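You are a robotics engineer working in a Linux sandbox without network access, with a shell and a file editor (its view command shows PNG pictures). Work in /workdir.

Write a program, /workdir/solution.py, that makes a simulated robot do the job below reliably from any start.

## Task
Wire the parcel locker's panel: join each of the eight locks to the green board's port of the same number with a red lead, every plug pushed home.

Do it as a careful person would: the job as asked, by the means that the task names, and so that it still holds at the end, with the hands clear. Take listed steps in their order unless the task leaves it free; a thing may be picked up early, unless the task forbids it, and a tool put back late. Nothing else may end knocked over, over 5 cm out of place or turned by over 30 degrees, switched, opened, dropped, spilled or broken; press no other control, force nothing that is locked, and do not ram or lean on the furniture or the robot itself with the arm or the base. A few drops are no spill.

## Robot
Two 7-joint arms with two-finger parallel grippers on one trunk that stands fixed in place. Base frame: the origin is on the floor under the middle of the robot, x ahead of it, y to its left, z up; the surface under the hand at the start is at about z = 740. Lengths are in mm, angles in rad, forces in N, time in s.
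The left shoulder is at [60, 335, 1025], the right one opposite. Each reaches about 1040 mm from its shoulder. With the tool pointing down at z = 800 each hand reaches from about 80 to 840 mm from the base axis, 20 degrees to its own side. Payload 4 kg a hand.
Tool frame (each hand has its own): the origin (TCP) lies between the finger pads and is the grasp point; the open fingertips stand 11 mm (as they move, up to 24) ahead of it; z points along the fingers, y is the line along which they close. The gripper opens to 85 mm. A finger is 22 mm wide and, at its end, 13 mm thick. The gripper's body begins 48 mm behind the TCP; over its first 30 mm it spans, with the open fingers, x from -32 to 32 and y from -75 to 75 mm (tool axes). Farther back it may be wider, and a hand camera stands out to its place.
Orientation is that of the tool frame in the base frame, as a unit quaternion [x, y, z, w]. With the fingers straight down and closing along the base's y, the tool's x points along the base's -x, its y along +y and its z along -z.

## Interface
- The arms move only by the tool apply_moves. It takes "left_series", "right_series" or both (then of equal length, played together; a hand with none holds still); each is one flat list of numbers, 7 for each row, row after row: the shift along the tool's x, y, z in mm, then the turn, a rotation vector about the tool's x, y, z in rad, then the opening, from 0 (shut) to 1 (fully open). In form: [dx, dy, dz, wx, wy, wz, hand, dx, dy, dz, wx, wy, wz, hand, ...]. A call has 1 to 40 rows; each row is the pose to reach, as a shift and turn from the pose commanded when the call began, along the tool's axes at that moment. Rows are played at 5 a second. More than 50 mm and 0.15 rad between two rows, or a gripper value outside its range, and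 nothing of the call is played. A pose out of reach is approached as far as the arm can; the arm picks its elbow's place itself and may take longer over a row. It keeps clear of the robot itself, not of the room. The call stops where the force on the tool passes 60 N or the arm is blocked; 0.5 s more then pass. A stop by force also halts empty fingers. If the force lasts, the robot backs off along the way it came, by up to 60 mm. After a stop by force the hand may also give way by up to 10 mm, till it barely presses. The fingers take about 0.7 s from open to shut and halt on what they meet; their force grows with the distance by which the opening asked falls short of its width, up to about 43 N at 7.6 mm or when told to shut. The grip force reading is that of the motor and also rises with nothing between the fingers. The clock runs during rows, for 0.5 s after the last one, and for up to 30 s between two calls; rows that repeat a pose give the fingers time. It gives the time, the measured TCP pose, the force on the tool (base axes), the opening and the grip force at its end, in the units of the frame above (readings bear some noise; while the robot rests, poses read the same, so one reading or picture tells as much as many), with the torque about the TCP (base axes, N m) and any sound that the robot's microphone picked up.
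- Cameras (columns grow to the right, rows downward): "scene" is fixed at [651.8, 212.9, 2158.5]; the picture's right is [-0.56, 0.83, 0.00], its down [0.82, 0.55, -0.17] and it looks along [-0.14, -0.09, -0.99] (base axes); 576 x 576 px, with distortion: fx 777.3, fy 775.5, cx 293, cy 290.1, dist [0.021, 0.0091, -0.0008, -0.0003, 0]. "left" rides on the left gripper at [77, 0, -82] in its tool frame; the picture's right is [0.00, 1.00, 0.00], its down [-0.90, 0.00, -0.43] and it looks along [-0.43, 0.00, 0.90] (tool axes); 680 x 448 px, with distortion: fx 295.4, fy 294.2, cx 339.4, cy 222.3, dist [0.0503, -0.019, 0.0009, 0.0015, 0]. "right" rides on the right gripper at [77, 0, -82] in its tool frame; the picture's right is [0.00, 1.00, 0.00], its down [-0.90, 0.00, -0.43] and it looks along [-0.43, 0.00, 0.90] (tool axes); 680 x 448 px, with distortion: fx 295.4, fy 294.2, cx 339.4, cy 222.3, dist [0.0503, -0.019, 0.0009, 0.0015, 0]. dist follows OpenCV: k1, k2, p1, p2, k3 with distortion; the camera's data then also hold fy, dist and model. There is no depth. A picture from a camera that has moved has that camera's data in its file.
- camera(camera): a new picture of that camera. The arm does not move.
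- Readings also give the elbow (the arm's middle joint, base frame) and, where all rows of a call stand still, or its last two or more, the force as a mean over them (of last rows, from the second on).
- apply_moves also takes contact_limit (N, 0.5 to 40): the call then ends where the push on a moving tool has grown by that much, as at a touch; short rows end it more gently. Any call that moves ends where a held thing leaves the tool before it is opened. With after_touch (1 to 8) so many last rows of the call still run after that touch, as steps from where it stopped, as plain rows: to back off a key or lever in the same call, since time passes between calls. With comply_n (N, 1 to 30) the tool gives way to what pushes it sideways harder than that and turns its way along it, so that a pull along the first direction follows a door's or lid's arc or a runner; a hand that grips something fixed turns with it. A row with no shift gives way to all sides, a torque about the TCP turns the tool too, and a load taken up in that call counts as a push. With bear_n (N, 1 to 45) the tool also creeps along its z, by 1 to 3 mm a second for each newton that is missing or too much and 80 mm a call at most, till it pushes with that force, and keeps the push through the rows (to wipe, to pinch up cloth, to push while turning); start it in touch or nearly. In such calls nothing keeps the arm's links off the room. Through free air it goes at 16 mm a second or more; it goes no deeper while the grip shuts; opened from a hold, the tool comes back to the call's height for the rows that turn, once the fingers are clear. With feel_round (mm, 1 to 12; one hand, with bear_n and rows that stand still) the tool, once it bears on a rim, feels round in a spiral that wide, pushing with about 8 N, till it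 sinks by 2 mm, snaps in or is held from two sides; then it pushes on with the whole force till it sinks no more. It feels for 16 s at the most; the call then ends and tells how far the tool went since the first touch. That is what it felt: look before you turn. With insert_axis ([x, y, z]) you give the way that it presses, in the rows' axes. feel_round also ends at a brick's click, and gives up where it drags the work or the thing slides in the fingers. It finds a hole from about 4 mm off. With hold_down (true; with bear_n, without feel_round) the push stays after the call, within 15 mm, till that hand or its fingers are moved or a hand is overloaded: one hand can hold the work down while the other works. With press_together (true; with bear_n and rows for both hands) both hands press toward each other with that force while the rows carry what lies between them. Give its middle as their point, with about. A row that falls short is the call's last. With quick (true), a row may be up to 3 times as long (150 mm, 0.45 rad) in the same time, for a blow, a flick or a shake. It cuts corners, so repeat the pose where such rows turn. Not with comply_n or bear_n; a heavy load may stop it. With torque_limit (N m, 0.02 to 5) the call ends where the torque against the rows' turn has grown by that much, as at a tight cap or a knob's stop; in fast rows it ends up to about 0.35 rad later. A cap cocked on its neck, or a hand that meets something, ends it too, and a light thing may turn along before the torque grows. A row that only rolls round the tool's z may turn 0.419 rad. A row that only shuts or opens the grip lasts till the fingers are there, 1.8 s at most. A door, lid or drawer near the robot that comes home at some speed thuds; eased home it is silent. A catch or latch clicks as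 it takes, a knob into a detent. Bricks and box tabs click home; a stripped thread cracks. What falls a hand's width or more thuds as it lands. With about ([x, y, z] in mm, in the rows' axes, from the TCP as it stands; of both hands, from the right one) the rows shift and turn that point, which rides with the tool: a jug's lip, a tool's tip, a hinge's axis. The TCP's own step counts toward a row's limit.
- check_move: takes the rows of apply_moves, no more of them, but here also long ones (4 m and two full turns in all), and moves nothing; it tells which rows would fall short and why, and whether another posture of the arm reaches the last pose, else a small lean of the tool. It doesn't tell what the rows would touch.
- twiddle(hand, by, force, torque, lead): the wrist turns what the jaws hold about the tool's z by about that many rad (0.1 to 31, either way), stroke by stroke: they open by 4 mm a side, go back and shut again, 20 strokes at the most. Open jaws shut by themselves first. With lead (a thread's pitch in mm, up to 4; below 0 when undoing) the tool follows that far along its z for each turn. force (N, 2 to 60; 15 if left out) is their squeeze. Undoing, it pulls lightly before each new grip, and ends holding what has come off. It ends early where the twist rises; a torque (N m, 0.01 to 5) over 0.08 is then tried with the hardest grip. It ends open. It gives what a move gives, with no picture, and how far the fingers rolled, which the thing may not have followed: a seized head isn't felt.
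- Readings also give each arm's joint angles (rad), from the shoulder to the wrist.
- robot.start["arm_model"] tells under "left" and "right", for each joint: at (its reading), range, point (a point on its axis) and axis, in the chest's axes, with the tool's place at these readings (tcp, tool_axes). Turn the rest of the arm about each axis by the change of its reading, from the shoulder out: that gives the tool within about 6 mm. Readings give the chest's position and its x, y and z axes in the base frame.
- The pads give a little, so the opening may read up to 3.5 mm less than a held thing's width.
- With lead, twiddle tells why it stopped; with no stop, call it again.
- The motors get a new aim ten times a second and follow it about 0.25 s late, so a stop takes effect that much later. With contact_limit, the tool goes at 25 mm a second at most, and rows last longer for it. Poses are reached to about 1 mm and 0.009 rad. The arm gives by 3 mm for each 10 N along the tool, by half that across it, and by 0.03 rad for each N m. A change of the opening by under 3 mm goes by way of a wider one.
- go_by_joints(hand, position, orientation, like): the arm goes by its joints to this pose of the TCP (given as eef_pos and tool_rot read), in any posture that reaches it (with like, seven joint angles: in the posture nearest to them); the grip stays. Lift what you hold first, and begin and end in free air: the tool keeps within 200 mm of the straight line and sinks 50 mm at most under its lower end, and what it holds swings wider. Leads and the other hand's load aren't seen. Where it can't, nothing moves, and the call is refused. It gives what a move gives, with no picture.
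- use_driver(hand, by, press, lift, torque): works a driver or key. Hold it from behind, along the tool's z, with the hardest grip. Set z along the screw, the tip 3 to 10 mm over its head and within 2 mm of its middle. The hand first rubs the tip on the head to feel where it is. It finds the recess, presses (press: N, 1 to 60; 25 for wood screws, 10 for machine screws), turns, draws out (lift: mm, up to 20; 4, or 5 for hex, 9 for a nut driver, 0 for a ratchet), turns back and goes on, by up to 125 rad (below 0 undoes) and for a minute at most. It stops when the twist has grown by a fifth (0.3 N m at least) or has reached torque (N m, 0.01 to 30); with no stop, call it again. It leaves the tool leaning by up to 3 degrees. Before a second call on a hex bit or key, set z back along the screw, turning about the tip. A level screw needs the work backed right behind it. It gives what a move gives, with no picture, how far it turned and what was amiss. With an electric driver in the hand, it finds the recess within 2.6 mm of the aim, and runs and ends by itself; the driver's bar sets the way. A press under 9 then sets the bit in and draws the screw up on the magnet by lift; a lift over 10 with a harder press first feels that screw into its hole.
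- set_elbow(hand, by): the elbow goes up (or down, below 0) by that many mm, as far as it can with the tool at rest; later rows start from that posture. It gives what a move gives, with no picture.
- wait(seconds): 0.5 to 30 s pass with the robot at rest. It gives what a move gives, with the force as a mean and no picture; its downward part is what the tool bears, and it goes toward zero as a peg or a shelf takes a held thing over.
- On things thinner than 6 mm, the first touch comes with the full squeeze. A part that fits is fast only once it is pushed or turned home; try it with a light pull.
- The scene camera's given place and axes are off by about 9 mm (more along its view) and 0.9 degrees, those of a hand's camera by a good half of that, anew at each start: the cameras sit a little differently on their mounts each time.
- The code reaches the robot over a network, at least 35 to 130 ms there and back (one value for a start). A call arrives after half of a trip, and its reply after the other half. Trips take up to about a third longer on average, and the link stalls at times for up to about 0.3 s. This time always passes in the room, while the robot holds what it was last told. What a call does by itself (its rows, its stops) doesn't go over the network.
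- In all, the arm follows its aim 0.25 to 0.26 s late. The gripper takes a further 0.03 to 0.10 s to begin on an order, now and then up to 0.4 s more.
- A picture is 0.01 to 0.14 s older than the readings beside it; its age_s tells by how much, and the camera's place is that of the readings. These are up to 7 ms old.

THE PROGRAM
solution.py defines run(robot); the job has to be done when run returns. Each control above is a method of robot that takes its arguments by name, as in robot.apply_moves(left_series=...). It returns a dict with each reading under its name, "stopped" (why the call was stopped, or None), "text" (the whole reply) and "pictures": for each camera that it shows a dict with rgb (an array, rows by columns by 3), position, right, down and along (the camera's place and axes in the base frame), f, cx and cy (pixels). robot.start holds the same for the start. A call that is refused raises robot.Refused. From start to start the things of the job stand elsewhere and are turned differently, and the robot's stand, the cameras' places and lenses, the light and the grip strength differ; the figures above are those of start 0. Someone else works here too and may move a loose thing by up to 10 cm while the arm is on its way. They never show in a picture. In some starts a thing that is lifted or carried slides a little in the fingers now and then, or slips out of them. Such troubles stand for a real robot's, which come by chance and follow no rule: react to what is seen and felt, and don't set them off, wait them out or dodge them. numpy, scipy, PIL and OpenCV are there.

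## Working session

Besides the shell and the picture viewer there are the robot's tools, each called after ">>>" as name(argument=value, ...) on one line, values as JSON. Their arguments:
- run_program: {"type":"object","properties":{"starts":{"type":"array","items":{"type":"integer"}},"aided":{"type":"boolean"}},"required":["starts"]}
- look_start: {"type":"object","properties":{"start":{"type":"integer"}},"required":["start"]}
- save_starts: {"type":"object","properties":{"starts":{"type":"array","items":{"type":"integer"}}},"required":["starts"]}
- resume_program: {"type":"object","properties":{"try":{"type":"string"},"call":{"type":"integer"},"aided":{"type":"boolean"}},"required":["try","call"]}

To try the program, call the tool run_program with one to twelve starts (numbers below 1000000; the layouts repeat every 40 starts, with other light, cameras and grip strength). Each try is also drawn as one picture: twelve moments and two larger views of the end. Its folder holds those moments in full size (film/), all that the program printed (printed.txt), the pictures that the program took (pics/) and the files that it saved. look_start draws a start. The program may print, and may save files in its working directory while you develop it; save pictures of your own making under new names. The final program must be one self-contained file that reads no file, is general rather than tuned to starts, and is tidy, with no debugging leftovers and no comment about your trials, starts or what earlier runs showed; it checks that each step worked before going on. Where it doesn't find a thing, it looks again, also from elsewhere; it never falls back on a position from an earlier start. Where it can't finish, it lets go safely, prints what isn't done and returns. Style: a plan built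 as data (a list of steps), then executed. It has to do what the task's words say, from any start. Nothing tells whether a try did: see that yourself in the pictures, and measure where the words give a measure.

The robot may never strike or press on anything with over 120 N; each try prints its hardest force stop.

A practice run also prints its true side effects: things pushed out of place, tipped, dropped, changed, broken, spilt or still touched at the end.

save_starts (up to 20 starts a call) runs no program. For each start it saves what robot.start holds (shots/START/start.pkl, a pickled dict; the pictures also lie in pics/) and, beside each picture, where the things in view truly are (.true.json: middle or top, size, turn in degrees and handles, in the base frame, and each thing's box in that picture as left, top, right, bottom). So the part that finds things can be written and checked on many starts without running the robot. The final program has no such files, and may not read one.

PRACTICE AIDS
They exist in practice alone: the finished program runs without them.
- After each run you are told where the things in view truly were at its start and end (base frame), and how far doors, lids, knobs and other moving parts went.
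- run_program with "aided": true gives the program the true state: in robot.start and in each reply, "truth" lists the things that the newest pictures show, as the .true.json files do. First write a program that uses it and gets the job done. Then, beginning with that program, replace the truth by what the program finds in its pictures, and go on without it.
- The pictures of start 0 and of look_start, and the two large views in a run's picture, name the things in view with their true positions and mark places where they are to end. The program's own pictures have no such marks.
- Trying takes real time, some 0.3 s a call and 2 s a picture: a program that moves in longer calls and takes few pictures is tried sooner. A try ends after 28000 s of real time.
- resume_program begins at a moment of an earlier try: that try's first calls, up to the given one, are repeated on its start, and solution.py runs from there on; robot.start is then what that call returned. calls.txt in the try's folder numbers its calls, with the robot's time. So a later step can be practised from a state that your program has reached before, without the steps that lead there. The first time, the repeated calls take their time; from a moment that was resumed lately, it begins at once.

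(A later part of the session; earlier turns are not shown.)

```bash
cd /workdir; cat src/a_geom.py src/b_panel.py src/c_arms.py
```

```text
"""Wires the parcel locker's panel: one red lead from each lock to the port of the same number.

Lengths are in mm. Once the panel is found, places are given in the bench frame: its origin lies on the
table under the middle of the socket row, x points into the sockets, y to the left and z up.
"""
from collections import namedtuple
from functools import lru_cache
from itertools import combinations, product

import cv2
import numpy as np
from scipy import fft, ndimage, optimize
from scipy.spatial import cKDTree
from scipy.spatial.transform import Rotation

HANDS = ("left", "right")
SIDE = {"left": 1.0, "right": -1.0}
X, Y, Z = np.eye(3)
TABLE_Z = 740.0
FULL_OPENING = 85.0

# The panel's face: where the sockets are along y, and their height over the table.
PORT_Y = {n: 119.0 - 34.0 * (n - 1) for n in range(1, 9)}
LOCK_Y = {1: 361.0, 2: 299.0, 3: 237.0, 4: 175.0, 5: -175.0, 6: -237.0, 7: -299.0, 8: -361.0}
SOCKET_Y = {**{("port", n): y for n, y in PORT_Y.items()}, **{("lock", n): y for n, y in LOCK_Y.items()}}
SOCKET_Z = 36.0
RING_RADIUS = 3.7

# A plug, along its axis from its middle: the cable's start, the body's ends and the pin's tip.
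TAIL, BODY, TIP = -22.5, 14.0, 23.5
PLUG_RADIUS = 6.0

# Low and high corners of what the hand must not touch: the locks, their hasps, the diagram, the printer and the rack.
FURNITURE = np.array([[(0, -395, -50), (300, 395, 81)], [(12, -395, -50), (300, 395, 98)], [(125, -410, -50), (300, 410, 225)],
                      [(-198, 438, -50), (-74, 900, 79)], [(-228, -900, -50), (-52, -474, 85)]], float)


# ---------------------------------------------------------------- geometry

def unit(v):
    v = np.asarray(v, float)
    return v / np.linalg.norm(v, axis=-1, keepdims=True)


def wrap(angle):
    return (angle + np.pi) % (2 * np.pi) - np.pi


def direction(yaw, pitch=0.0):
    yaw, pitch = np.broadcast_arrays(yaw, pitch)
    return np.stack([np.cos(yaw) * np.cos(pitch), np.sin(yaw) * np.cos(pitch), np.sin(pitch)], -1)


def tool_axes(yaw, tilt):
    """Fingers down and leaning by `tilt` towards the heading `yaw`, with the camera behind them."""
    return Rotation.from_euler("ZY", [yaw, -tilt]).as_matrix() @ np.diag([-1.0, 1.0, -1.0])


def box_corners(*spans):
    return np.stack(np.meshgrid(*spans), -1).reshape(-1, 3)


def furniture_gap(points):
    points = np.reshape(points, (-1, 1, 3))
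    return np.maximum(FURNITURE[:, 0] - points, points - FURNITURE[:, 1]).max(-1).min()


class Frame:
    """An upright frame, by its origin and yaw in the base frame."""

    def __init__(self, x=0.0, y=0.0, z=0.0, yaw=0.0):
        self.values = np.array([x, y, z, yaw], float)
        self.origin, self.yaw = self.values[:3], float(yaw)
        self.axes = Rotation.from_euler("z", yaw).as_matrix()

    def to_base(self, x, y, z):
        return self.origin + np.stack(np.broadcast_arrays(x, y, z), -1) @ self.axes.T

    def shifted(self, x, y, yaw=0.0):
        return Frame(*self.to_base(x, y, 0.0), self.yaw + yaw)

    def local(self, position, axes):
        return (np.asarray(position, float) - self.origin) @ self.axes, self.axes.T @ axes


class View:
    """An undistorted picture with its camera; `mount` corrects the camera's turn and place in its own axes."""

    def __init__(self, picture, mount=np.zeros(6), frame=Frame()):
        self.matrix = np.array([[picture["f"], 0, picture["cx"]],
                                [0, picture.get("fy", picture["f"]), picture["cy"]], [0, 0, 1]], float)
        raw = np.ascontiguousarray(picture["rgb"]).astype(np.float32)
        height, width = raw.shape[:2]
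        x, y = cv2.initUndistortRectifyMap(self.matrix, np.array(picture.get("dist", np.zeros(5)), float), None,
                                           self.matrix, (width, height), cv2.CV_32FC1)
        self.rgb = np.maximum(cv2.remap(raw, x, y, cv2.INTER_CUBIC, borderMode=cv2.BORDER_REPLICATE), 0)
        self.clear = ((x > 1) & (x < width - 2) & (y > 1) & (y < height - 2)).astype(np.float32)
        u, _, vt = np.linalg.svd(np.array([picture["right"], picture["down"], picture["along"]], float).T)
        self.given = frame.local(picture["position"], u @ vt)
        self.set_mount(mount)

    def set_mount(self, mount):
        position, axes = self.given
        self.position, self.axes = position + axes @ mount[3:], axes @ Rotation.from_rotvec(mount[:3]).as_matrix()

    def project(self, points):
        c = (np.asarray(points, float) - self.position) @ (self.axes @ self.matrix.T)
        return np.clip(c[..., :2] / np.maximum(c[..., 2:], 1e-3), -3000, 3000)

    def sample(self, points, image, cubic=False):
        """An image's values at a two-dimensional array of points; zero outside it."""
        pixels = self.project(points).astype(np.float32)
        return cv2.remap(image, pixels, None, cv2.INTER_CUBIC if cubic else cv2.INTER_LINEAR)

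    def level(self, image, xs, ys, z):
        """An image as it falls on an even grid at the height z, rows along x and columns along y."""
        grid = np.array([[0, xs[1] - xs[0], xs[0]], [ys[1] - ys[0], 0, ys[0]], [0, 0, z]], float)
        grid[:, 2] -= self.position
        return cv2.warpPerspective(image, self.matrix @ self.axes.T @ grid, (len(ys), len(xs)),
                                   flags=cv2.INTER_LINEAR | cv2.WARP_INVERSE_MAP)

    def hide(self, corners):
        """Marks what a convex thing with these corners covers as not seen."""
        cv2.fillConvexPoly(self.clear, cv2.convexHull(self.project(corners).round().astype(np.int32)), 0)

    def hide_fingers(self, position, axes, opening):
        half, tip = opening / 2, finger_length(opening)
        for side in (-1, 1):
            for spans in (((-12, 12), (half - 1.5, half + 11), (tip - 42, tip + 0.5)),
                          ((-20, 20), (half - 3, half + 34), (-62, tip - 42))):
                self.hide(position + (box_corners(*spans) * [1, side, 1]) @ axes.T)
        self.hide(position + box_corners((-32, 32), (-75, 75), (-62, -55)) @ axes.T)


def finger_length(opening):
    """How far the fingertips stand ahead of the grasp point."""
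    return float(np.interp(opening, [0, 13, 30, 50, 70, 85], [24.3, 24.3, 23.3, 21.0, 16.3, 11.0]))


# ---------------------------------------------------------------- finding the panel

def face_pattern(y, z):
    """Rough brightness and greenness of the panel's face at a grid of places."""
    grey, green = np.full(y.shape, 0.15, np.float32), np.zeros(y.shape, np.float32)

    def box(middle, half, low, high):
        return (abs(y - middle) < half) & (z - SOCKET_Z > low) & (z - SOCKET_Z < high)

    board = box(0, 139, -27, 42)
    grey[board], green[board] = 0.25, 1.0
    for middle in PORT_Y.values():
        grey[box(middle, 5, 14, 29)], green[box(middle, 5, 14, 29)] = 0.6, 0.4
    for middle in LOCK_Y.values():
        grey[box(middle, 26.5, -27, 44)] = 0.6
        grey[box(middle, 22, 14, 40)] = 0.9
    for middle in SOCKET_Y.values():
        grey[box(middle, 9, -9, 9)], green[box(middle, 9, -9, 9)] = 0.15, 0.1
    return np.dstack([grey, green])


def face_channels(view):
    rgb = cv2.GaussianBlur(view.rgb, (0, 0), 0.8)
    green = (rgb[..., 1] - rgb[..., 0]) / (rgb[..., 1] + rgb[..., 0] + 25)
    return np.dstack([np.log(rgb.mean(2) / 100 + 0.2), green, view.clear]).astype(np.float32)


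def slide_pattern(view, channels, panel, pattern, step, reach):
    """Correlation of the picture with the face's pattern, for shifts up to `reach` along the panel."""
    y = -388 - reach + step * np.arange(pattern.shape[1] + 2 * int(reach / step))
    values = view.sample(panel.to_base(0.0, *np.meshgrid(y, np.arange(12, 78, step))), channels)
    seen = (values[..., 2] > 0.99).astype(np.float32)
    ones = np.ones(pattern.shape[:2], np.float32)
    size = fft.next_fast_len(len(y), True)

    def total(a, b):
        spectrum = (fft.rfft(a, size) * np.conj(fft.rfft(b, size))).sum(0)
        return fft.irfft(spectrum, size)[:a.shape[1] - b.shape[1] + 1].astype(float)

    count = np.maximum(total(seen, ones), 1.0)
    score = 0.0
    for c in range(2):
        a, b = values[..., c] * seen, pattern[..., c]
        sum_a, sum_b = total(a, ones), total(seen, b)
        spread = (total(a * a, ones) - sum_a ** 2 / count) * (total(seen, b * b) - sum_b ** 2 / count)
        score = score + 0.5 * (total(a, b) - sum_a * sum_b / count) / np.sqrt(np.maximum(spread, 1.0))
    return score * np.minimum(1.0, count / (0.35 * ones.size))


def search_panel(views, around, depths, yaws, step, reach):
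    """The best-fitting panel among those shifted and turned from `around`, with its score."""
    pattern = face_pattern(*np.meshgrid(np.arange(-388, 388, step), np.arange(12, 78, step)))
    pattern = cv2.GaussianBlur(pattern, (0, 0), 0.7)
    channels = [face_channels(view) for view in views]
    best = (around, -1.0)
    for yaw in yaws:
        for depth in depths:
            panel = around.shifted(depth, 0.0, yaw)
            score = np.mean([slide_pattern(v, c, panel, pattern, step, reach) for v, c in zip(views, channels)], 0)
            if score.max() > best[1]:
                best = (panel.shifted(0.0, score.argmax() * step - reach), score.max())
    return best


def find_panel(views):
    """The bench frame, searched over the whole table ahead, and how well the panel's face fits there."""
    ahead = Frame(650.0, 0.0, TABLE_Z)
    panel, _ = search_panel(views, ahead, np.arange(-240, 241, 12), np.radians(np.arange(-18, 19, 2)), 6.0, 300)
    return search_panel(views, panel, np.arange(-12, 13, 3), np.radians(np.arange(-2, 2.1, 0.5)), 3.0, 15)


def find_ring(view, image, panel, y, reach):
    """Pixel of the bright ring of the socket near y, or None. A wide search also asks for its dark square."""
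    step, half = 0.25, (12.0 if reach > 4 else 6.0)
    dy, dz = np.meshgrid(*2 * [np.arange(-half, half + step / 2, step)])
    model = np.exp(-0.5 * ((np.hypot(dy, dz) - RING_RADIUS) / 0.7) ** 2) + 0.6 * (np.maximum(abs(dy), abs(dz)) > 9)
    dy, dz = np.meshgrid(*2 * [np.arange(-half - reach, half + reach + step / 2, step)])
    points = panel.to_base(0.0, y + dy, SOCKET_Z + dz)
    if view.sample(points[::8, ::8], view.clear).min() < 0.99:
        return None
    score = cv2.matchTemplate(view.sample(points, image, cubic=True), model.astype(np.float32), cv2.TM_CCOEFF_NORMED)
    row, col = np.unravel_index(np.argmax(score), score.shape)
    if score[row, col] < 0.55 or not (0 < row < len(score) - 1 and 0 < col < len(score) - 1):
        return None

    def peak(a, b, c):
        return 0.5 * (a - c) / (a - 2 * b + c)

    dy = (col + peak(*score[row, col - 1:col + 2])) * step - reach
    dz = (row + peak(*score[row - 1:row + 2, col])) * step - reach
    return view.project(panel.to_base(0.0, y + dy, SOCKET_Z + dz))


def find_rings(view, panel, reach):
    """[(y, pixel)] of the sockets that the picture shows large enough."""
    image, found = np.log(view.rgb[..., 1] + 15), []
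    for y in SOCKET_Y.values():
        corners = view.project(panel.to_base(0.0, y + np.array([0, 1, 0]), SOCKET_Z + np.array([0, 0, 1])))
        if np.linalg.svd(corners[1:] - corners[0])[1].min() > 0.6:
            pixel = find_ring(view, image, panel, y, reach)
            if pixel is not None:
                found.append((y, pixel))
    return found


def fit_mounts(sightings, panel):
    """Panel, both cameras' mounts and the median miss, from rings seen at many turns: [(hand, view, rings)]."""
    def unpack(x):
        return Frame(*x[:4]), {"left": x[4:10], "right": x[10:16]}

    def misses(x):
        model, mounts = unpack(x)
        out = []
        for hand, view, rings in sightings:
            view.set_mount(mounts[hand])
            sockets = model.to_base(0.0, [y for y, _ in rings], SOCKET_Z)
            out.append((view.project(sockets) - [pixel for _, pixel in rings]).ravel())
        return np.concatenate(out)

    weak = np.tile([5.0] * 3 + [0.01] * 3, 2)
    fit = optimize.least_squares(lambda x: np.r_[misses(x), x[4:] * weak, 0.3 * (x[2] - TABLE_Z)],
                                 np.r_[panel.values, np.zeros(12)],
                                 loss="soft_l1", f_scale=0.3, x_scale=np.r_[1, 1, 1, 0.005, 0.025 / weak])
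    return (*unpack(fit.x), float(np.median(abs(misses(fit.x)))))


def calibrate(shots, panel):
    """The exact bench frame and the cameras' mounts from [(hand, view)], or None if these don't settle them."""
    for reach in (10.0, 5.0, 2.0):
        sightings = []
        for hand, view in shots:
            near = search_panel([view], panel, np.arange(-21, 22, 3), [0.0], 3.0, 15)[0] if reach > 5 else panel
            rings = find_rings(view, near, reach)
            if rings:
                sightings.append((hand, view, rings))
        if not sightings:
            return None
        panel, mounts, miss = fit_mounts(sightings, panel)
        for hand, view in shots:
            view.set_mount(mounts[hand])
    enough = all(sum(len(rings) > 1 for h, _, rings in sightings if h == hand) >= 3 for hand in HANDS)
    return (panel, mounts) if enough and miss < 0.35 else None


# ---------------------------------------------------------------- moving

SHOULDER = np.array([60.0, 335.0, 1025.0])
UPPER_ARM, FOREARM, WRIST_TO_TCP = 421.0, 314.0, 310.0
# The posture for the work, with the elbow up and the wrist turned over, so that the hand can roll far both ways.
POSTURE = np.array([-0.3, 0.6, -0.8, 1.7, -2.5, -1.0, -0.6])
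POSTURE_PLAY = np.array([1.4, 0.8, 0.9, 1.2, 1.0, 0.9, 1.5])


class Arms:
    """Absolute moves of both hands, in `frame`, on top of the robot's relative rows."""

    def __init__(self, robot):
        self.robot, self.reply = robot, robot.start
        self.frame = Frame()
        self.heard = ""
        self.commanded = {hand: self.reading(hand) for hand in HANDS}
        self.grip = {hand: min(self.opening(hand), FULL_OPENING) for hand in HANDS}
        self.mount = {hand: np.zeros(6) for hand in HANDS}
        self.lens = {hand: (robot.start["pictures"][hand]["position"] - position) @ axes
                     for hand, (position, axes) in self.commanded.items()}

    def reading(self, hand):
        return (np.array(self.reply[hand + "_eef_pos"], float),
                Rotation.from_quat(self.reply[hand + "_tool_rot"]).as_matrix())

    def pose(self, hand):
        return self.frame.local(*self.reading(hand))

    def aim(self, hand):
        return self.frame.local(*self.commanded[hand])

    def opening(self, hand):
        return float(self.reply[hand + "_opening"])

    def force(self, hand):
        return np.array(self.reply[hand + "_wrist_force"], float) @ self.frame.axes

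    def listen(self, reply):
        self.heard += " " + str(reply.get("heard") or "")
        return reply

    def rest(self):
        """Lets the arms come to a standstill, so that a picture agrees with the pose that is given for it."""
        self.reply = self.listen(self.robot.wait(seconds=0.6))

    def look(self, hand, frame=None):
        frame = frame or self.frame
        view = View(self.listen(self.robot.camera(camera=hand))["pictures"][hand], self.mount[hand], frame)
        view.hide_fingers(*frame.local(*self.reading(hand)), self.opening(hand))
        return view

    def eye(self, hand, x, y, z, yaw=0.0, tilt=0.0):
        """The waypoint that puts the open hand's camera at a place; the angles are in degrees."""
        axes = tool_axes(np.radians(yaw), np.radians(tilt))
        return np.array([x, y, z], float) - axes @ self.lens[hand], axes, FULL_OPENING

    def strain(self, hand, position, axes):
        """Zero for an easy pose; grows as the arm nears its full stretch or fold, or its wrist nears a limit."""
        tool = self.frame.axes @ axes[:, 2]
        span = self.frame.to_base(*position) - WRIST_TO_TCP * tool - SHOULDER * [1, SIDE[hand], 1]
        length = np.linalg.norm(span)
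        bend = np.arccos(np.clip((length ** 2 + FOREARM ** 2 - UPPER_ARM ** 2) / (2 * length * FOREARM), -1, 1))
        forearm = direction(np.arctan2(span[1], span[0]), np.arcsin(span[2] / length) - bend)
        wrist = np.arccos(np.clip(forearm @ tool, -1, 1)) * (1 if tool[:2] @ unit(span[:2]) < np.hypot(*forearm[:2]) else -1)
        roll = SIDE[hand] * (np.arctan2(-axes[1, 0], -axes[0, 0]) + self.frame.yaw - np.arctan2(span[1], span[0]))
        excess = np.array([(length - 690) / 15, (280 - length) / 12, (0.35 - wrist) / 0.1, (roll - 2.3) / 0.15, (-2.9 - roll) / 0.15])
        return float(np.sum(excess.clip(0) ** 2))

    def samples(self, hand, waypoints, step):
        """Poses and openings, one a row, through waypoints (position, axes, opening); None keeps a value."""
        (position, axes), grip = self.commanded[hand], self.grip[hand]
        out = []
        for to_position, to_axes, to_grip in waypoints:
            to_position = position if to_position is None else self.frame.to_base(*to_position)
            to_axes = axes if to_axes is None else self.frame.axes @ to_axes
            grip = grip if to_grip is None else to_grip
            turn = Rotation.from_matrix(axes.T @ to_axes).as_rotvec()
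            count = int(np.ceil(max(np.linalg.norm(to_position - position) / step,
                                    np.linalg.norm(turn) / min(0.13, step / 200), 1e-3)))
            for k in np.arange(1, count + 1) / count:
                out.append((position + k * (to_position - position),
                            axes @ Rotation.from_rotvec(k * turn).as_matrix(), grip))
            position, axes = to_position, to_axes
        return out

    def move(self, paths, step=45.0, **options):
        """Plays {hand: waypoints}; returns why the robot stopped early, or None."""
        samples = {hand: self.samples(hand, waypoints, step) for hand, waypoints in paths.items()}
        length = max(len(s) for s in samples.values())
        samples = {hand: s + s[-1:] * (length - len(s)) for hand, s in samples.items()}
        for first in range(0, length, 40):
            series = {}
            for hand, poses in samples.items():
                position, axes = self.commanded[hand]
                rows = [[*axes.T @ (p - position), *Rotation.from_matrix(axes.T @ a).as_rotvec(), g / FULL_OPENING]
                        for p, a, g in poses[first:first + 40]]
                series[hand + "_series"] = [float(x) for x in np.ravel(rows)]
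            try:
                self.reply = self.listen(self.robot.apply_moves(**series, **options))
            except self.robot.Refused as refusal:
                return f"refused: {refusal}"
            stopped = self.reply["stopped"] or ("out of reach" if "out of reach" in self.reply["text"] else None)
            for hand, poses in samples.items():
                position, axes, self.grip[hand] = poses[first:first + 40][-1]
                at, turned = self.reading(hand)
                if np.linalg.norm(at - position) > 15 or Rotation.from_matrix(axes.T @ turned).magnitude() > 0.08:
                    stopped = stopped or "fell short"
                self.commanded[hand] = (position, axes)
            if stopped or "bear_n" in options:
                self.commanded.update({hand: self.reading(hand) for hand in samples})
                return stopped
        return None

    def unwind(self, hand, waypoint):
        """Goes to a waypoint in free air by the joints, into the working posture."""
        position, axes, _ = waypoint
        try:
            self.reply = self.listen(self.robot.go_by_joints(
                hand=hand, position=self.frame.to_base(*position).tolist(),
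                orientation=Rotation.from_matrix(self.frame.axes @ axes).as_quat().tolist(), like=POSTURE.tolist()))
        except self.robot.Refused:
            return False
        self.commanded[hand] = self.reading(hand)
        return True

    def twisted(self, hand):
        return bool(np.any(abs(self.reply[hand + "_joint angles"] - POSTURE) > POSTURE_PLAY))
```

```bash
cd /workdir; cat src/d_plugs.py src/e_cables.py src/f_scene.py
```

```text
# ---------------------------------------------------------------- finding plugs

Plug = namedtuple("Plug", "middle axis")
CELL = 2.0
GRID_X, GRID_Y = np.arange(-440.0, 1.0, CELL), np.arange(-560.0, 561.0, CELL)
SEATED_X, TABLE_EDGE_X = -14.0, -345.0
OUTLINE_S, OUTLINE_T = np.meshgrid(np.arange(-33.0, 30.0, 0.9), np.arange(-9.9, 10.0, 0.9))


def seated(socket):
    return Plug(np.array([SEATED_X, SOCKET_Y[socket], SOCKET_Z]), X)


def add_shades(view):
    """Gives the view `shades`: how red and how grey each pixel is against the green mat, and whether it is seen."""
    rgb = view.rgb + 4
    values = view.sample(box_corners(np.arange(-290, -15, 6), np.arange(-420, 421, 6), [0])[None],
                         np.dstack([rgb, view.clear]))[0]
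    values = values[values[:, 3] > 0.99, :3]
    if len(values) == 0:
        values = rgb.reshape(-1, 3)
    rgb = rgb / np.median(values[values[:, 1] >= np.median(values[:, 1])], 0).astype(np.float32)
    red = np.clip((rgb[..., 0] - 1.3 * rgb[..., 1] - 0.06) / 0.6, 0, 1)
    soft = cv2.GaussianBlur(rgb, (0, 0), 0.6)
    grey = np.clip((np.log(soft[..., 2] / soft[..., 1]) - 0.035) / 0.07, 0, 1) * np.clip(1 - 2 * red, 0, 1)
    view.shades = (np.dstack([red, grey, np.ones_like(red)]) * view.clear[..., None]).astype(np.float32)
    return view


def facing(view, plug):
    """A grid on the plane through the plug's axis that faces the camera, and the slant of the view to it."""
    ray = unit(plug.middle - view.position)
    along = float(np.clip(ray @ plug.axis, -0.9, 0.9))
    across = unit(np.cross(ray, plug.axis))
    points = plug.middle + OUTLINE_S[..., None] * plug.axis + OUTLINE_T[..., None] * across
    return points, abs(along) / np.sqrt(1 - along ** 2)


def outline(slant):
    """How a plug and the start of its cable cover that grid, and how far each place is outside the plug."""
    s, t = OUTLINE_S, abs(OUTLINE_T)

    def outside(first, last, radius):
        bulge = slant * np.sqrt(np.maximum(radius ** 2 - t ** 2, 0))
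        return np.maximum(t - radius, np.maximum(first - bulge - s, s - last - bulge) / np.hypot(1, slant))

    gap = np.minimum.reduce([outside(-BODY, BODY, 5.9), outside(TAIL, -BODY, 2.9), outside(BODY, TIP - 1.5, 2.4)])
    body = np.clip(0.5 - gap / 2.0, 0, 1)
    return body, np.clip(0.5 - (t - 2.0) / 2.0, 0, 1) * (s < -BODY) * (1 - body), gap


def plug_misses(views, plug, models):
    """How the pictures differ from a plug at this pose. Red in front of the plug hides it and counts little."""
    out = []
    for view, (body, cable, gap) in zip(views, models):
        red, grey, seen = np.moveaxis(view.sample(facing(view, plug)[0], view.shades), -1, 0)
        sharp = min(1.0, 230 / np.linalg.norm(plug.middle - view.position)) ** 2
        out.append(sharp * (grey - body * (seen - 0.9 * np.minimum(2 * red, seen))) * (gap < 3.5))
        out.append(sharp * 0.7 * (red - seen) * cable * (OUTLINE_S > -30))
    return np.ravel(out)


def fit_plug(views, plug, hold=(0.0, 0.0, 0.4, 0.0, 0.4), rounds=6):
    """The pose near `plug` that fits the pictures best; `hold` ties x, y, z, yaw and pitch to the guess."""
    def pose(x):
        return Plug(x[:3], direction(x[3], x[4]))

    steps, hold = np.array([0.5, 0.5, 0.5, 0.025, 0.025]), np.array(hold)
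    first = np.r_[plug.middle, np.arctan2(plug.axis[1], plug.axis[0]), np.arcsin(plug.axis[2])]
    x = first
    for _ in range(rounds):
        models = [outline(facing(view, pose(x))[1]) for view in views]
        misses = plug_misses(views, pose(x), models)
        slopes = np.stack([plug_misses(views, pose(x + d), models) - plug_misses(views, pose(x - d), models)
                           for d in np.diag(steps)], 1) / 2
        change = np.linalg.solve(slopes.T @ slopes + np.diag(hold + 0.3), slopes.T @ misses + hold * (x - first) / steps)
        x = x - steps * np.clip(1.4 * change, -4, 4)
        if abs(change).max() < 0.15:
            break
    return pose(x)


def plug_score(views, plug):
    """Near 1 where every picture that sees the place shows a plug there, with its red cable behind it."""
    parts, weights = [], []
    for view in views:
        points, slant = facing(view, plug)
        body, cable, gap = outline(slant)
        red, grey, seen = np.moveaxis(view.sample(points, view.shades), -1, 0)
        core, rim, start = gap < -1.0, (gap > 1.5) & (gap < 4) & (OUTLINE_S > TAIL), cable > 0.7
        weight = np.mean((seen - 0.9 * np.minimum(2 * red, seen))[core])
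        if weight > 0.15:
            filled = grey[core].mean() / weight
            rooted = (red[start].sum() + 0.5 * (1 - seen[start]).sum()) / max(start.sum(), 1)
            parts.append(filled * (0.3 + 0.7 * min(1.0, 1.5 * rooted)) - 0.6 * grey[rim].mean())
            weights.append(weight)
    return np.dot(parts, weights) / (np.sum(weights) + 0.15) if parts else 0.0


def showing(views, point):
    return [view for view in views if view.sample(point + np.outer([-1, 0, 1], 12 * X)[None], view.clear).max() > 0.9]


def crossed(view, plug):
    """Whether a cable lies between the camera and this plug."""
    points = plug.middle + np.arange(-BODY, TIP - 3)[:, None] * plug.axis
    rgb = view.sample(points[None], cv2.GaussianBlur(view.rgb, (0, 0), 1.5))[0] + 6
    redness = rgb[:, 0] / rgb[:, 1]
    return redness.max() > 1.3 * min(np.percentile(redness, 20), 1.2)


def covered(view, plugs):
    """The pixels that these plugs cover."""
    mask = np.zeros(view.clear.shape, np.uint8)
    for plug in plugs:
        points, slant = facing(view, plug)
        cv2.fillConvexPoly(mask, cv2.convexHull(view.project(points[outline(slant)[2] < 0.3]).round().astype(np.int32)), 1)
    return mask


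def blot_out(view, plugs):
    """Marks the pixels of known plugs as hardly seen, so that they explain no other plug."""
    red, grey, seen = np.moveaxis(view.shades, -1, 0)
    mask = covered(view, plugs) > 0
    view.shades = np.dstack([red, grey * ~mask, np.where(mask, np.minimum(seen, 0.3 + red), seen)])


def plug_guesses(views, z):
    """[(score, plug)] where the pictures, laid on the level z, look like a level plug."""
    red, grey, seen = np.moveaxis(sum(view.level(view.shades, GRID_X, GRID_Y, z) for view in views), -1, 0)
    filled = grey / (seen - 0.7 * red + 0.15)
    red, grey = red / (seen + 0.15), grey / (seen + 0.15)
    places = np.argwhere((cv2.blur(filled, (5, 5)) > 0.4) & (cv2.blur(grey, (21, 21)) < 0.6)
                         & (cv2.blur(red, (35, 35)) > 0.004) & (GRID_X[:, None] > TABLE_EDGE_X))
    if len(places) == 0:
        return []
    yaws = np.arange(0, 2 * np.pi, np.pi / 18)

    def mean(image, along, across):
        spots = box_corners(along, across, [0])
        shifts = (Rotation.from_euler("z", yaws[:, None]).as_matrix() @ spots.T)[:, :2] / CELL
        cells = places[:, None, :, None] + shifts.round().astype(int)
        return image[cells[:, :, 0].clip(0, len(GRID_X) - 1), cells[:, :, 1].clip(0, len(GRID_Y) - 1)].mean(-1)

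    flanks = [mean(grey, [-16, -8, 0, 8, 16], [side]) for side in (-9, 9)]
    score = (0.6 * mean(filled, [-12, -6, 0, 6, 12], [-3.5, 0, 3.5]) + 0.15 * mean(filled, [-19, -16, 17, 20], [0])
             + 0.3 * mean(red, [-25, -28, -31], [0]) - 0.3 * np.minimum(*flanks) - 0.15 * np.maximum(*flanks)
             - 0.15 * mean(grey, [-19, 19], [-6, 6]))
    guesses = []
    for k in np.argsort(-score.max(1)):
        middle = np.array([GRID_X[places[k, 0]], GRID_Y[places[k, 1]], z])
        if score[k].max() < 0.42 or len(guesses) > 40:
            break
        if all(np.linalg.norm(middle - other.middle) > 8 for _, other in guesses):
            guesses.append((score[k].max(), Plug(middle, direction(yaws[score[k].argmax()]))))
    return guesses


def find_plugs(views, filled):
    """The loose plugs, clearest first; `filled` names the sockets that hold one."""
    kept = [view.shades for view in views]
    for view in views:
        blot_out(view, [seated(socket) for socket in filled])
    found = []
    for levels, least in (((6,), 0.7), ((6, 11), 0.5), ((6, 11, 17, 24, 32, 40, 48), 0.45)):
        guesses = sorted((g for z in levels for g in plug_guesses(views, z)), key=lambda g: -g[0])
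        for _, guess in guesses[:40]:
            near = showing(views, guess.middle)
            if len(found) >= len(SOCKET_Y) - len(filled) or plug_score(near, guess) < least - 0.3:
                continue
            plug = fit_plug(near, guess)
            if plug.middle[2] > PLUG_RADIUS + 3:
                plug = fit_plug(near, plug)
            if (plug_score(near, plug) > least and plug.middle[2] > 2 and furniture_gap(plug.middle) > 1
                    and all(np.linalg.norm(plug.middle - other.middle) > 9 for other in found)):
                found.append(plug)
                for view in near:
                    blot_out(view, [plug])
        if len(found) >= len(SOCKET_Y) - len(filled):
            break
    for view, shades in zip(views, kept):
        view.shades = shades
    return found


# ---------------------------------------------------------------- following cables

CABLE_LENGTH, CABLE_RADIUS = 380.0, 2.0
HALF_WAY = 24
STRIDE = CABLE_LENGTH / 2 / HALF_WAY
Paths = namedtuple("Paths", "place yaw pitch turn cost parent")


class RedSpace:
    """For each place over the table, how much the pictures speak against a cable being there."""

    def __init__(self, views, plugs):
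        xs, ys, zs = np.arange(GRID_X[0], 12.0), np.arange(GRID_Y[0], GRID_Y[-1]), np.arange(-2.0, 69.0, 2.0)
        self.low, self.cell = (xs[0], ys[0], zs[0]), (1.0, 1.0, 2.0)
        fine, level = 0.6, 24.0
        wide_x, wide_y = np.arange(xs[0] - 50, xs[-1] + 70, fine), np.arange(ys[0] - 50, ys[-1] + 50, fine)
        votes = np.zeros((len(zs), len(xs), len(ys)), np.uint16)
        for view in views:
            red = np.clip(view.shades[..., 0] / 0.7, 0, 1)
            seen = view.clear * np.maximum(red, 1 - 0.85 * covered(view, plugs))
            flat = view.level((15 * np.dstack([seen * (1 - red), seen]) + 0.5).astype(np.uint8), wide_x, wide_y, level)
            flat[[0, -1]] = flat[:, [0, -1]] = 0
            flat, (x, y, height) = flat.view(np.uint16)[..., 0], view.position
            for k, z in enumerate(zs):
                scale = (height - level) / (height - z)
                rows = ((x + scale * (xs - x) - wide_x[0]) / fine + 0.5).astype(int)
                columns = ((y + scale * (ys - y) - wide_y[0]) / fine + 0.5).astype(int)
                votes[k] += flat.take(rows, 0, mode="clip").take(columns, 1, mode="clip")
        miss, seen = np.arange(65536, dtype=np.uint16).view(np.uint8).reshape(-1, 2).T / 15
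        self.costs = np.minimum(miss * 2.5 / np.maximum(seen, 2.5) + 0.6 * np.maximum(1.3 - seen, 0), 2.5).astype(np.float32)
        votes[[0, -1]] = votes[:, [0, -1]] = votes[..., [0, -1]] = np.array([22, 22], np.uint8).view(np.uint16)[0]
        self.votes = votes

    def miss(self, x, y, z):
        x, y, z = (np.clip((v - low) / cell + 0.5, 0, size - 1).astype(np.int32)
                   for v, low, cell, size in zip((x, y, z), self.low, self.cell, np.roll(self.votes.shape, -1).tolist()))
        return self.costs.take(self.votes.take((z * self.votes.shape[1] + x) * self.votes.shape[2] + y))


def follow(space, plug, strides=HALF_WAY + 1, width=260, limber=1.0):
    """The likeliest ways of a plug's cable, stride by stride, to a little past its middle; `limber` allows sharper bends."""
    turns, dips = limber * np.radians(np.arange(-35, 36, 5)), limber * np.radians(np.arange(-12, 13, 6))
    starts = plug.middle + TAIL * plug.axis + box_corners([0], [-1.5, 0, 1.5], [-2, 0, 2])
    zero = np.zeros(len(starts))
    history = [Paths(starts, zero + np.arctan2(-plug.axis[1], -plug.axis[0]), zero - np.arcsin(plug.axis[2]),
                     zero, zero, zero.astype(int))]
    for k in range(strides):
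        last = history[-1]
        yaw, pitch = last.yaw[:, None] + turns, last.pitch[:, None] + dips
        level = STRIDE * np.cos(pitch)[:, :, None]
        step = level * np.cos(yaw)[:, None], level * np.sin(yaw)[:, None], STRIDE * np.sin(pitch)[:, :, None]
        start = last.place.T[..., None, None]
        height = start[2] + step[2]
        loose = limber * np.interp(CABLE_LENGTH / 2 - k * STRIDE, [25, 70], [0.2, 0.12])
        cost = (sum(space.miss(*(a + share * b for a, b in zip(start, step))) for share in (0.5, 1.0))
                + (last.cost[:, None] + 0.3 * ((turns - 0.6 * last.turn[:, None]) / loose) ** 2)[:, None]
                + (0.15 * (dips / 0.105 / limber) ** 2 + 0.5 * pitch ** 2)[:, :, None]
                + 0.004 * np.minimum(height, 20) + 0.2 * np.maximum(1 - height, 0))
        order = np.argpartition(cost, min(12 * width, cost.size - 1), axis=None)[:12 * width]
        order = order[np.argsort(cost.take(order))]
        parent, dip, turn = np.unravel_index(order, cost.shape)
        yaw, pitch = yaw[parent, turn], pitch[parent, dip]
        place = last.place[parent] + np.c_[step[0].take(order), step[1].take(order), step[2][parent, dip]]
        key = np.c_[place / [2.5, 2.5, 3.5], yaw / 0.17, pitch / 0.25].round().astype(int) @ 1024 ** np.arange(5)
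        keep = np.sort(np.unique(key, return_index=True)[1])[:width]
        history.append(Paths(*(a[keep] for a in (place, yaw, pitch, turns[turn], cost.take(order), parent))))
    return history


def trace_back(history, k, index):
    points = []
    for paths in history[k::-1]:
        points.append(paths.place[index])
        index = paths.parent[index]
    return np.array(points[::-1])


def join(first, second):
    """Cost and course of the best cable of the right length that unites the ways from two plugs."""
    best = (np.inf, None)
    if np.linalg.norm(first[0].place[0] - second[0].place[0]) > CABLE_LENGTH:
        return best
    for k, m in HALF_WAY + np.array([(-1, -1), (0, -1), (-1, 0), (0, 0), (1, 0), (0, 1), (1, 1)]):
        a, b = first[k], second[m]
        near = cKDTree(a.place).sparse_distance_matrix(cKDTree(b.place), 12.0, output_type="ndarray")
        i, j = near["i"], near["j"]
        if len(i) == 0:
            continue
        out, back, gap = direction(a.yaw[i], a.pitch[i]), direction(b.yaw[j], b.pitch[j]), b.place[j] - a.place[i]
        tangent = (out - back) / np.maximum(np.linalg.norm(out - back, axis=1, keepdims=True), 1e-6)
        along = (gap * tangent).sum(1)
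        cost = (a.cost[i] + b.cost[j] + 0.12 * ((gap ** 2).sum(1) - along ** 2) + 0.02 * along ** 2
                + 5.0 * np.maximum(np.linalg.norm(out + back, axis=1) - 0.35, 0) ** 2
                + 0.5 * (((k + m) * STRIDE + along - CABLE_LENGTH) / 4.0) ** 2 + 0.3 * (2 * HALF_WAY - k - m))
        n = cost.argmin()
        if cost[n] < best[0]:
            best = (cost[n], np.vstack([trace_back(first, k, i[n]), trace_back(second, m, j[n])[::-1]]))
    return best


def match(costs, unpaired):
    """The pairs of the cheapest pairing of all ends, and for any two ends what it would add to pair them."""
    @lru_cache(None)
    def best(ends):
        if not ends:
            return 0.0, ()
        first, rest = ends[0], ends[1:]
        total, pairs = best(rest)
        options = [(total + unpaired, pairs)]
        for k, other in enumerate(rest):
            if costs[first, other] < 2 * unpaired:
                total, pairs = best(rest[:k] + rest[k + 1:])
                options.append((total + costs[first, other], pairs + ((first, other),)))
        return min(options)

    ends = tuple(range(len(costs)))
    total, pairs = best(ends)
    regret = np.full(costs.shape, np.inf)
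    for i in ends:
        for j in ends[i + 1:]:
            regret[i, j] = regret[j, i] = costs[i, j] + best(tuple(e for e in ends if e not in (i, j)))[0] - total
    return pairs, regret


# ---------------------------------------------------------------- what lies on the bench

End = namedtuple("End", "plug socket")
Lead = namedtuple("Lead", "ends course cost margin")
# Costs in pairing the ends: the most for a cable that cannot be followed, for an end left alone and for going against
# the earlier pairs; and the margin over the next best pairing that counts as certain.
UNTRACED, UNPAIRED, MEMORY, CERTAIN = 50.0, 38.0, 26.0, 9.0


class Clutter(namedtuple("Clutter", "place radius give end arc")):
    """Balls that stand for plugs and cables: how far each may be pushed, whose it is and how far behind its tail."""

    def where(self, mask):
        return Clutter(*(column[mask] for column in self))

    def near(self, point, reach):
        return self.where(np.linalg.norm(self.place[:, :2] - point[:2], axis=1) < reach)


def seating(views, socket):
    """How far from home a plug stands in this socket, and how clearly its cable is seen to begin there."""
    outs, sides = np.arange(-9.0, 17.0, 0.5), np.arange(-5.0, 5.1)
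    tail = seated(socket).middle + TAIL * X
    total = np.zeros((len(sides), len(outs), 3))
    for view in views:
        ray = unit(tail - view.position)
        rim = CABLE_RADIUS * ray[0] / np.hypot(*ray[1:])
        shades = view.sample(tail + (rim - outs)[:, None] * X + sides[:, None, None] * Y, view.shades)
        total += np.minimum(shades / [0.7, 1, 1], 1) * (300 / np.linalg.norm(tail - view.position)) ** 2
    edge = np.correlate((total[..., 0] / (total[..., 2] + 0.05)).max(0), np.sign(np.arange(-7, 8)) / 7, "valid")
    return np.average(outs[7:-7], weights=np.exp(40 * edge)), edge.max()


def right_way_round(space, plug):
    """The plug, turned end for end if its cable clearly leaves it on the other side."""
    turned = Plug(plug.middle, -plug.axis)
    ahead, behind = (follow(space, p, strides=7, width=60)[-1].cost[0] for p in (plug, turned))
    return turned if behind < ahead - 4 else plug


def change(a, b):
    """Grows from 0 to 1 with the way that a plug would have gone from pose a to pose b."""
    way = np.linalg.norm(a.middle - b.middle) + 15 * np.linalg.norm(a.axis - b.axis)
    return min(1.0, np.log1p((way / 6) ** 2) / 6)


def hook(first, second):
    """The first point's index on the first course from which it winds round the second, over and under; or None."""
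    def cross(a, b):
        return a[..., 0] * b[..., 1] - a[..., 1] * b[..., 0]

    a, b, gap = np.diff(first, axis=0)[:, None], np.diff(second, axis=0), second[:-1] - first[:-1, None]
    area = cross(a, b) + 1e-9
    s, t = cross(gap, b) / area, cross(gap, a) / area
    rise = gap[..., 2] + t * b[:, 2] - s * a[..., 2]
    windings = ((s >= 0) & (s < 1) & (t >= 0) & (t < 1)) * np.sign(area) * np.clip(rise / 3, -1, 1)
    total = windings.sum()
    return int(np.argmax((windings * total > 0).any(1))) if abs(total) > 1.3 else None


class Scene:
    """The plugs, loose or in sockets, and which two of them belong to one lead."""

    def __init__(self, views, filled, earlier):
        self.views = views
        self.seats = {socket: seating(views, socket) for socket in SOCKET_Y}
        filled = {socket for socket, (out, clarity) in self.seats.items()
                  if (clarity > 0.2 if socket in filled else clarity > 0.45 and out < 4)}
        loose = []
        for plug in find_plugs(views, filled):
            entered = {s for s in SOCKET_Y if np.linalg.norm((plug.middle - seated(s).middle) * [0.6, 1, 1]) < 7}
            filled |= entered
            loose += [] if entered else [plug]
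        self.filled = filled
        self.homes = {s: (earlier.homes if earlier else {}).get(s, self.seats[s][0]) for s in filled}
        self.ends = [End(seated(socket), socket) for socket in SOCKET_Y if socket in filled]
        space = RedSpace(views, [end.plug for end in self.ends] + loose)
        self.ends += [End(right_way_round(space, plug), None) for plug in loose]
        self.pair_ends(space, earlier)
        self.clutter = self.gather()

    def pair_ends(self, space, earlier):
        """Finds the leads and their courses; one that is hard to follow is followed again, allowing for kinks."""
        ways = [follow(space, end.plug) for end in self.ends]
        traced, joined = np.full((len(ways), len(ways)), UNTRACED), {}
        for i, j in combinations(range(len(ways)), 2):
            cost, joined[i, j] = join(ways[i], ways[j])
            traced[i, j] = traced[j, i] = min(cost, UNTRACED)
        pairs, self.regret = match(self.recall(traced, earlier) if earlier else traced + self.as_coiled(), UNPAIRED)
        self.leads, self.courses = [], [trace_back(way, HALF_WAY + 1, 0) for way in ways]
        for i, j in pairs:
            course = joined[i, j] if traced[i, j] < UNTRACED else None
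            if traced[i, j] > 0.6 * UNTRACED:
                cost, kinked = join(*(follow(space, self.ends[k].plug, width=700, limber=1.7) for k in (i, j)))
                course = kinked if cost < min(traced[i, j], UNPAIRED) else course
            self.leads.append(Lead((i, j), course, traced[i, j], np.delete(self.regret[i], [i, j]).min(initial=UNTRACED)))
            if course is not None:
                self.courses[i], self.courses[j] = course, course[::-1]

    def as_coiled(self):
        """Costs that favour pairs which lie side by side, as the ends of an unused lead do."""
        middles, axes = (np.reshape([end.plug[k] for end in self.ends], (-1, 3)) for k in range(2))
        gaps = middles[:, None] - middles
        along = (gaps * (axes[:, None] + axes)).sum(-1) / 2
        return np.minimum(5.0, ((np.linalg.norm(gaps, axis=-1) - 47) / 25) ** 2 + (along / 15) ** 2)

    def recall(self, traced, earlier):
        """The costs, eased for the earlier pairs as far as their plugs can be told again; a surely wired lock stays so."""
        costs = traced.copy()
        for number in filter(earlier.wired, LOCK_Y):
            i, j = self.at(("lock", number)), self.at(("port", number))
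            if None not in (i, j) and earlier.lead_of(earlier.at(("lock", number))).margin > 2 * CERTAIN:
                costs[i, j] = costs[j, i] = -UNTRACED
        moved = 0.5 * MEMORY * np.reshape([[change(a.plug, b.plug) for b in earlier.ends] for a in self.ends],
                                          (len(self.ends), len(earlier.ends)))
        before = np.minimum(0.45 * earlier.regret, MEMORY)
        half = (moved[:, :, None] + before).min(1, initial=MEMORY)
        return costs + (half[:, None] + moved).min(-1, initial=MEMORY)

    def gather(self):
        body, cable = np.array([21.0, 16, 9, 5, 0, -5, -9, -16, -20]), np.arange(0, CABLE_LENGTH / 2, 2.5)
        radius = np.r_[np.where(abs(body) < BODY, PLUG_RADIUS + 0.3, 3.0), np.full(len(cable), CABLE_RADIUS)]
        arc = np.r_[TAIL - body, cable]
        parts = [np.empty((0, 7))]
        for i, ((middle, axis), socket) in enumerate(self.ends):
            steps = STRIDE * np.arange(len(self.courses[i]))
            place = np.vstack([middle + body[:, None] * axis,
                               np.transpose([np.interp(cable, steps, column) for column in self.courses[i].T])])
            give = np.clip(6 + 0.5 * arc, 2, 40) if socket else np.full(len(arc), 40.0 if self.anchor(i) else 60.0)
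            parts.append(np.c_[place, radius, give, np.full(len(arc), i), arc])
        table = np.vstack(parts)
        return Clutter(table[:, :3], *table[:, 3:].T)

    def at(self, socket):
        return next((i for i, end in enumerate(self.ends) if end.socket == socket), None)

    def lead_of(self, index):
        return next((lead for lead in self.leads if index in lead.ends), None)

    def partner(self, index):
        lead = self.lead_of(index)
        return None if lead is None else sum(lead.ends) - index

    def anchor(self, index):
        """The socket that holds the other end of this plug's lead, if any does."""
        other = self.partner(index)
        return None if other is None else self.ends[other].socket

    def hooks(self, index):
        """The places on this plug's course, as indices, where its cable is hooked round another lead."""
        found = (hook(self.courses[index], lead.course) for lead in self.leads if index not in lead.ends and lead.course is not None)
        return [k for k in found if k is not None]

    def wired(self, number):
        lock = self.at(("lock", number))
        return lock is not None and self.anchor(lock) == ("port", number)

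    def slipped(self, socket, farthest_home):
        """Whether the plug stands farther out than it did when it had just been pushed in."""
        return self.seats[socket][0] > min(self.homes[socket], farthest_home) + 0.85
```

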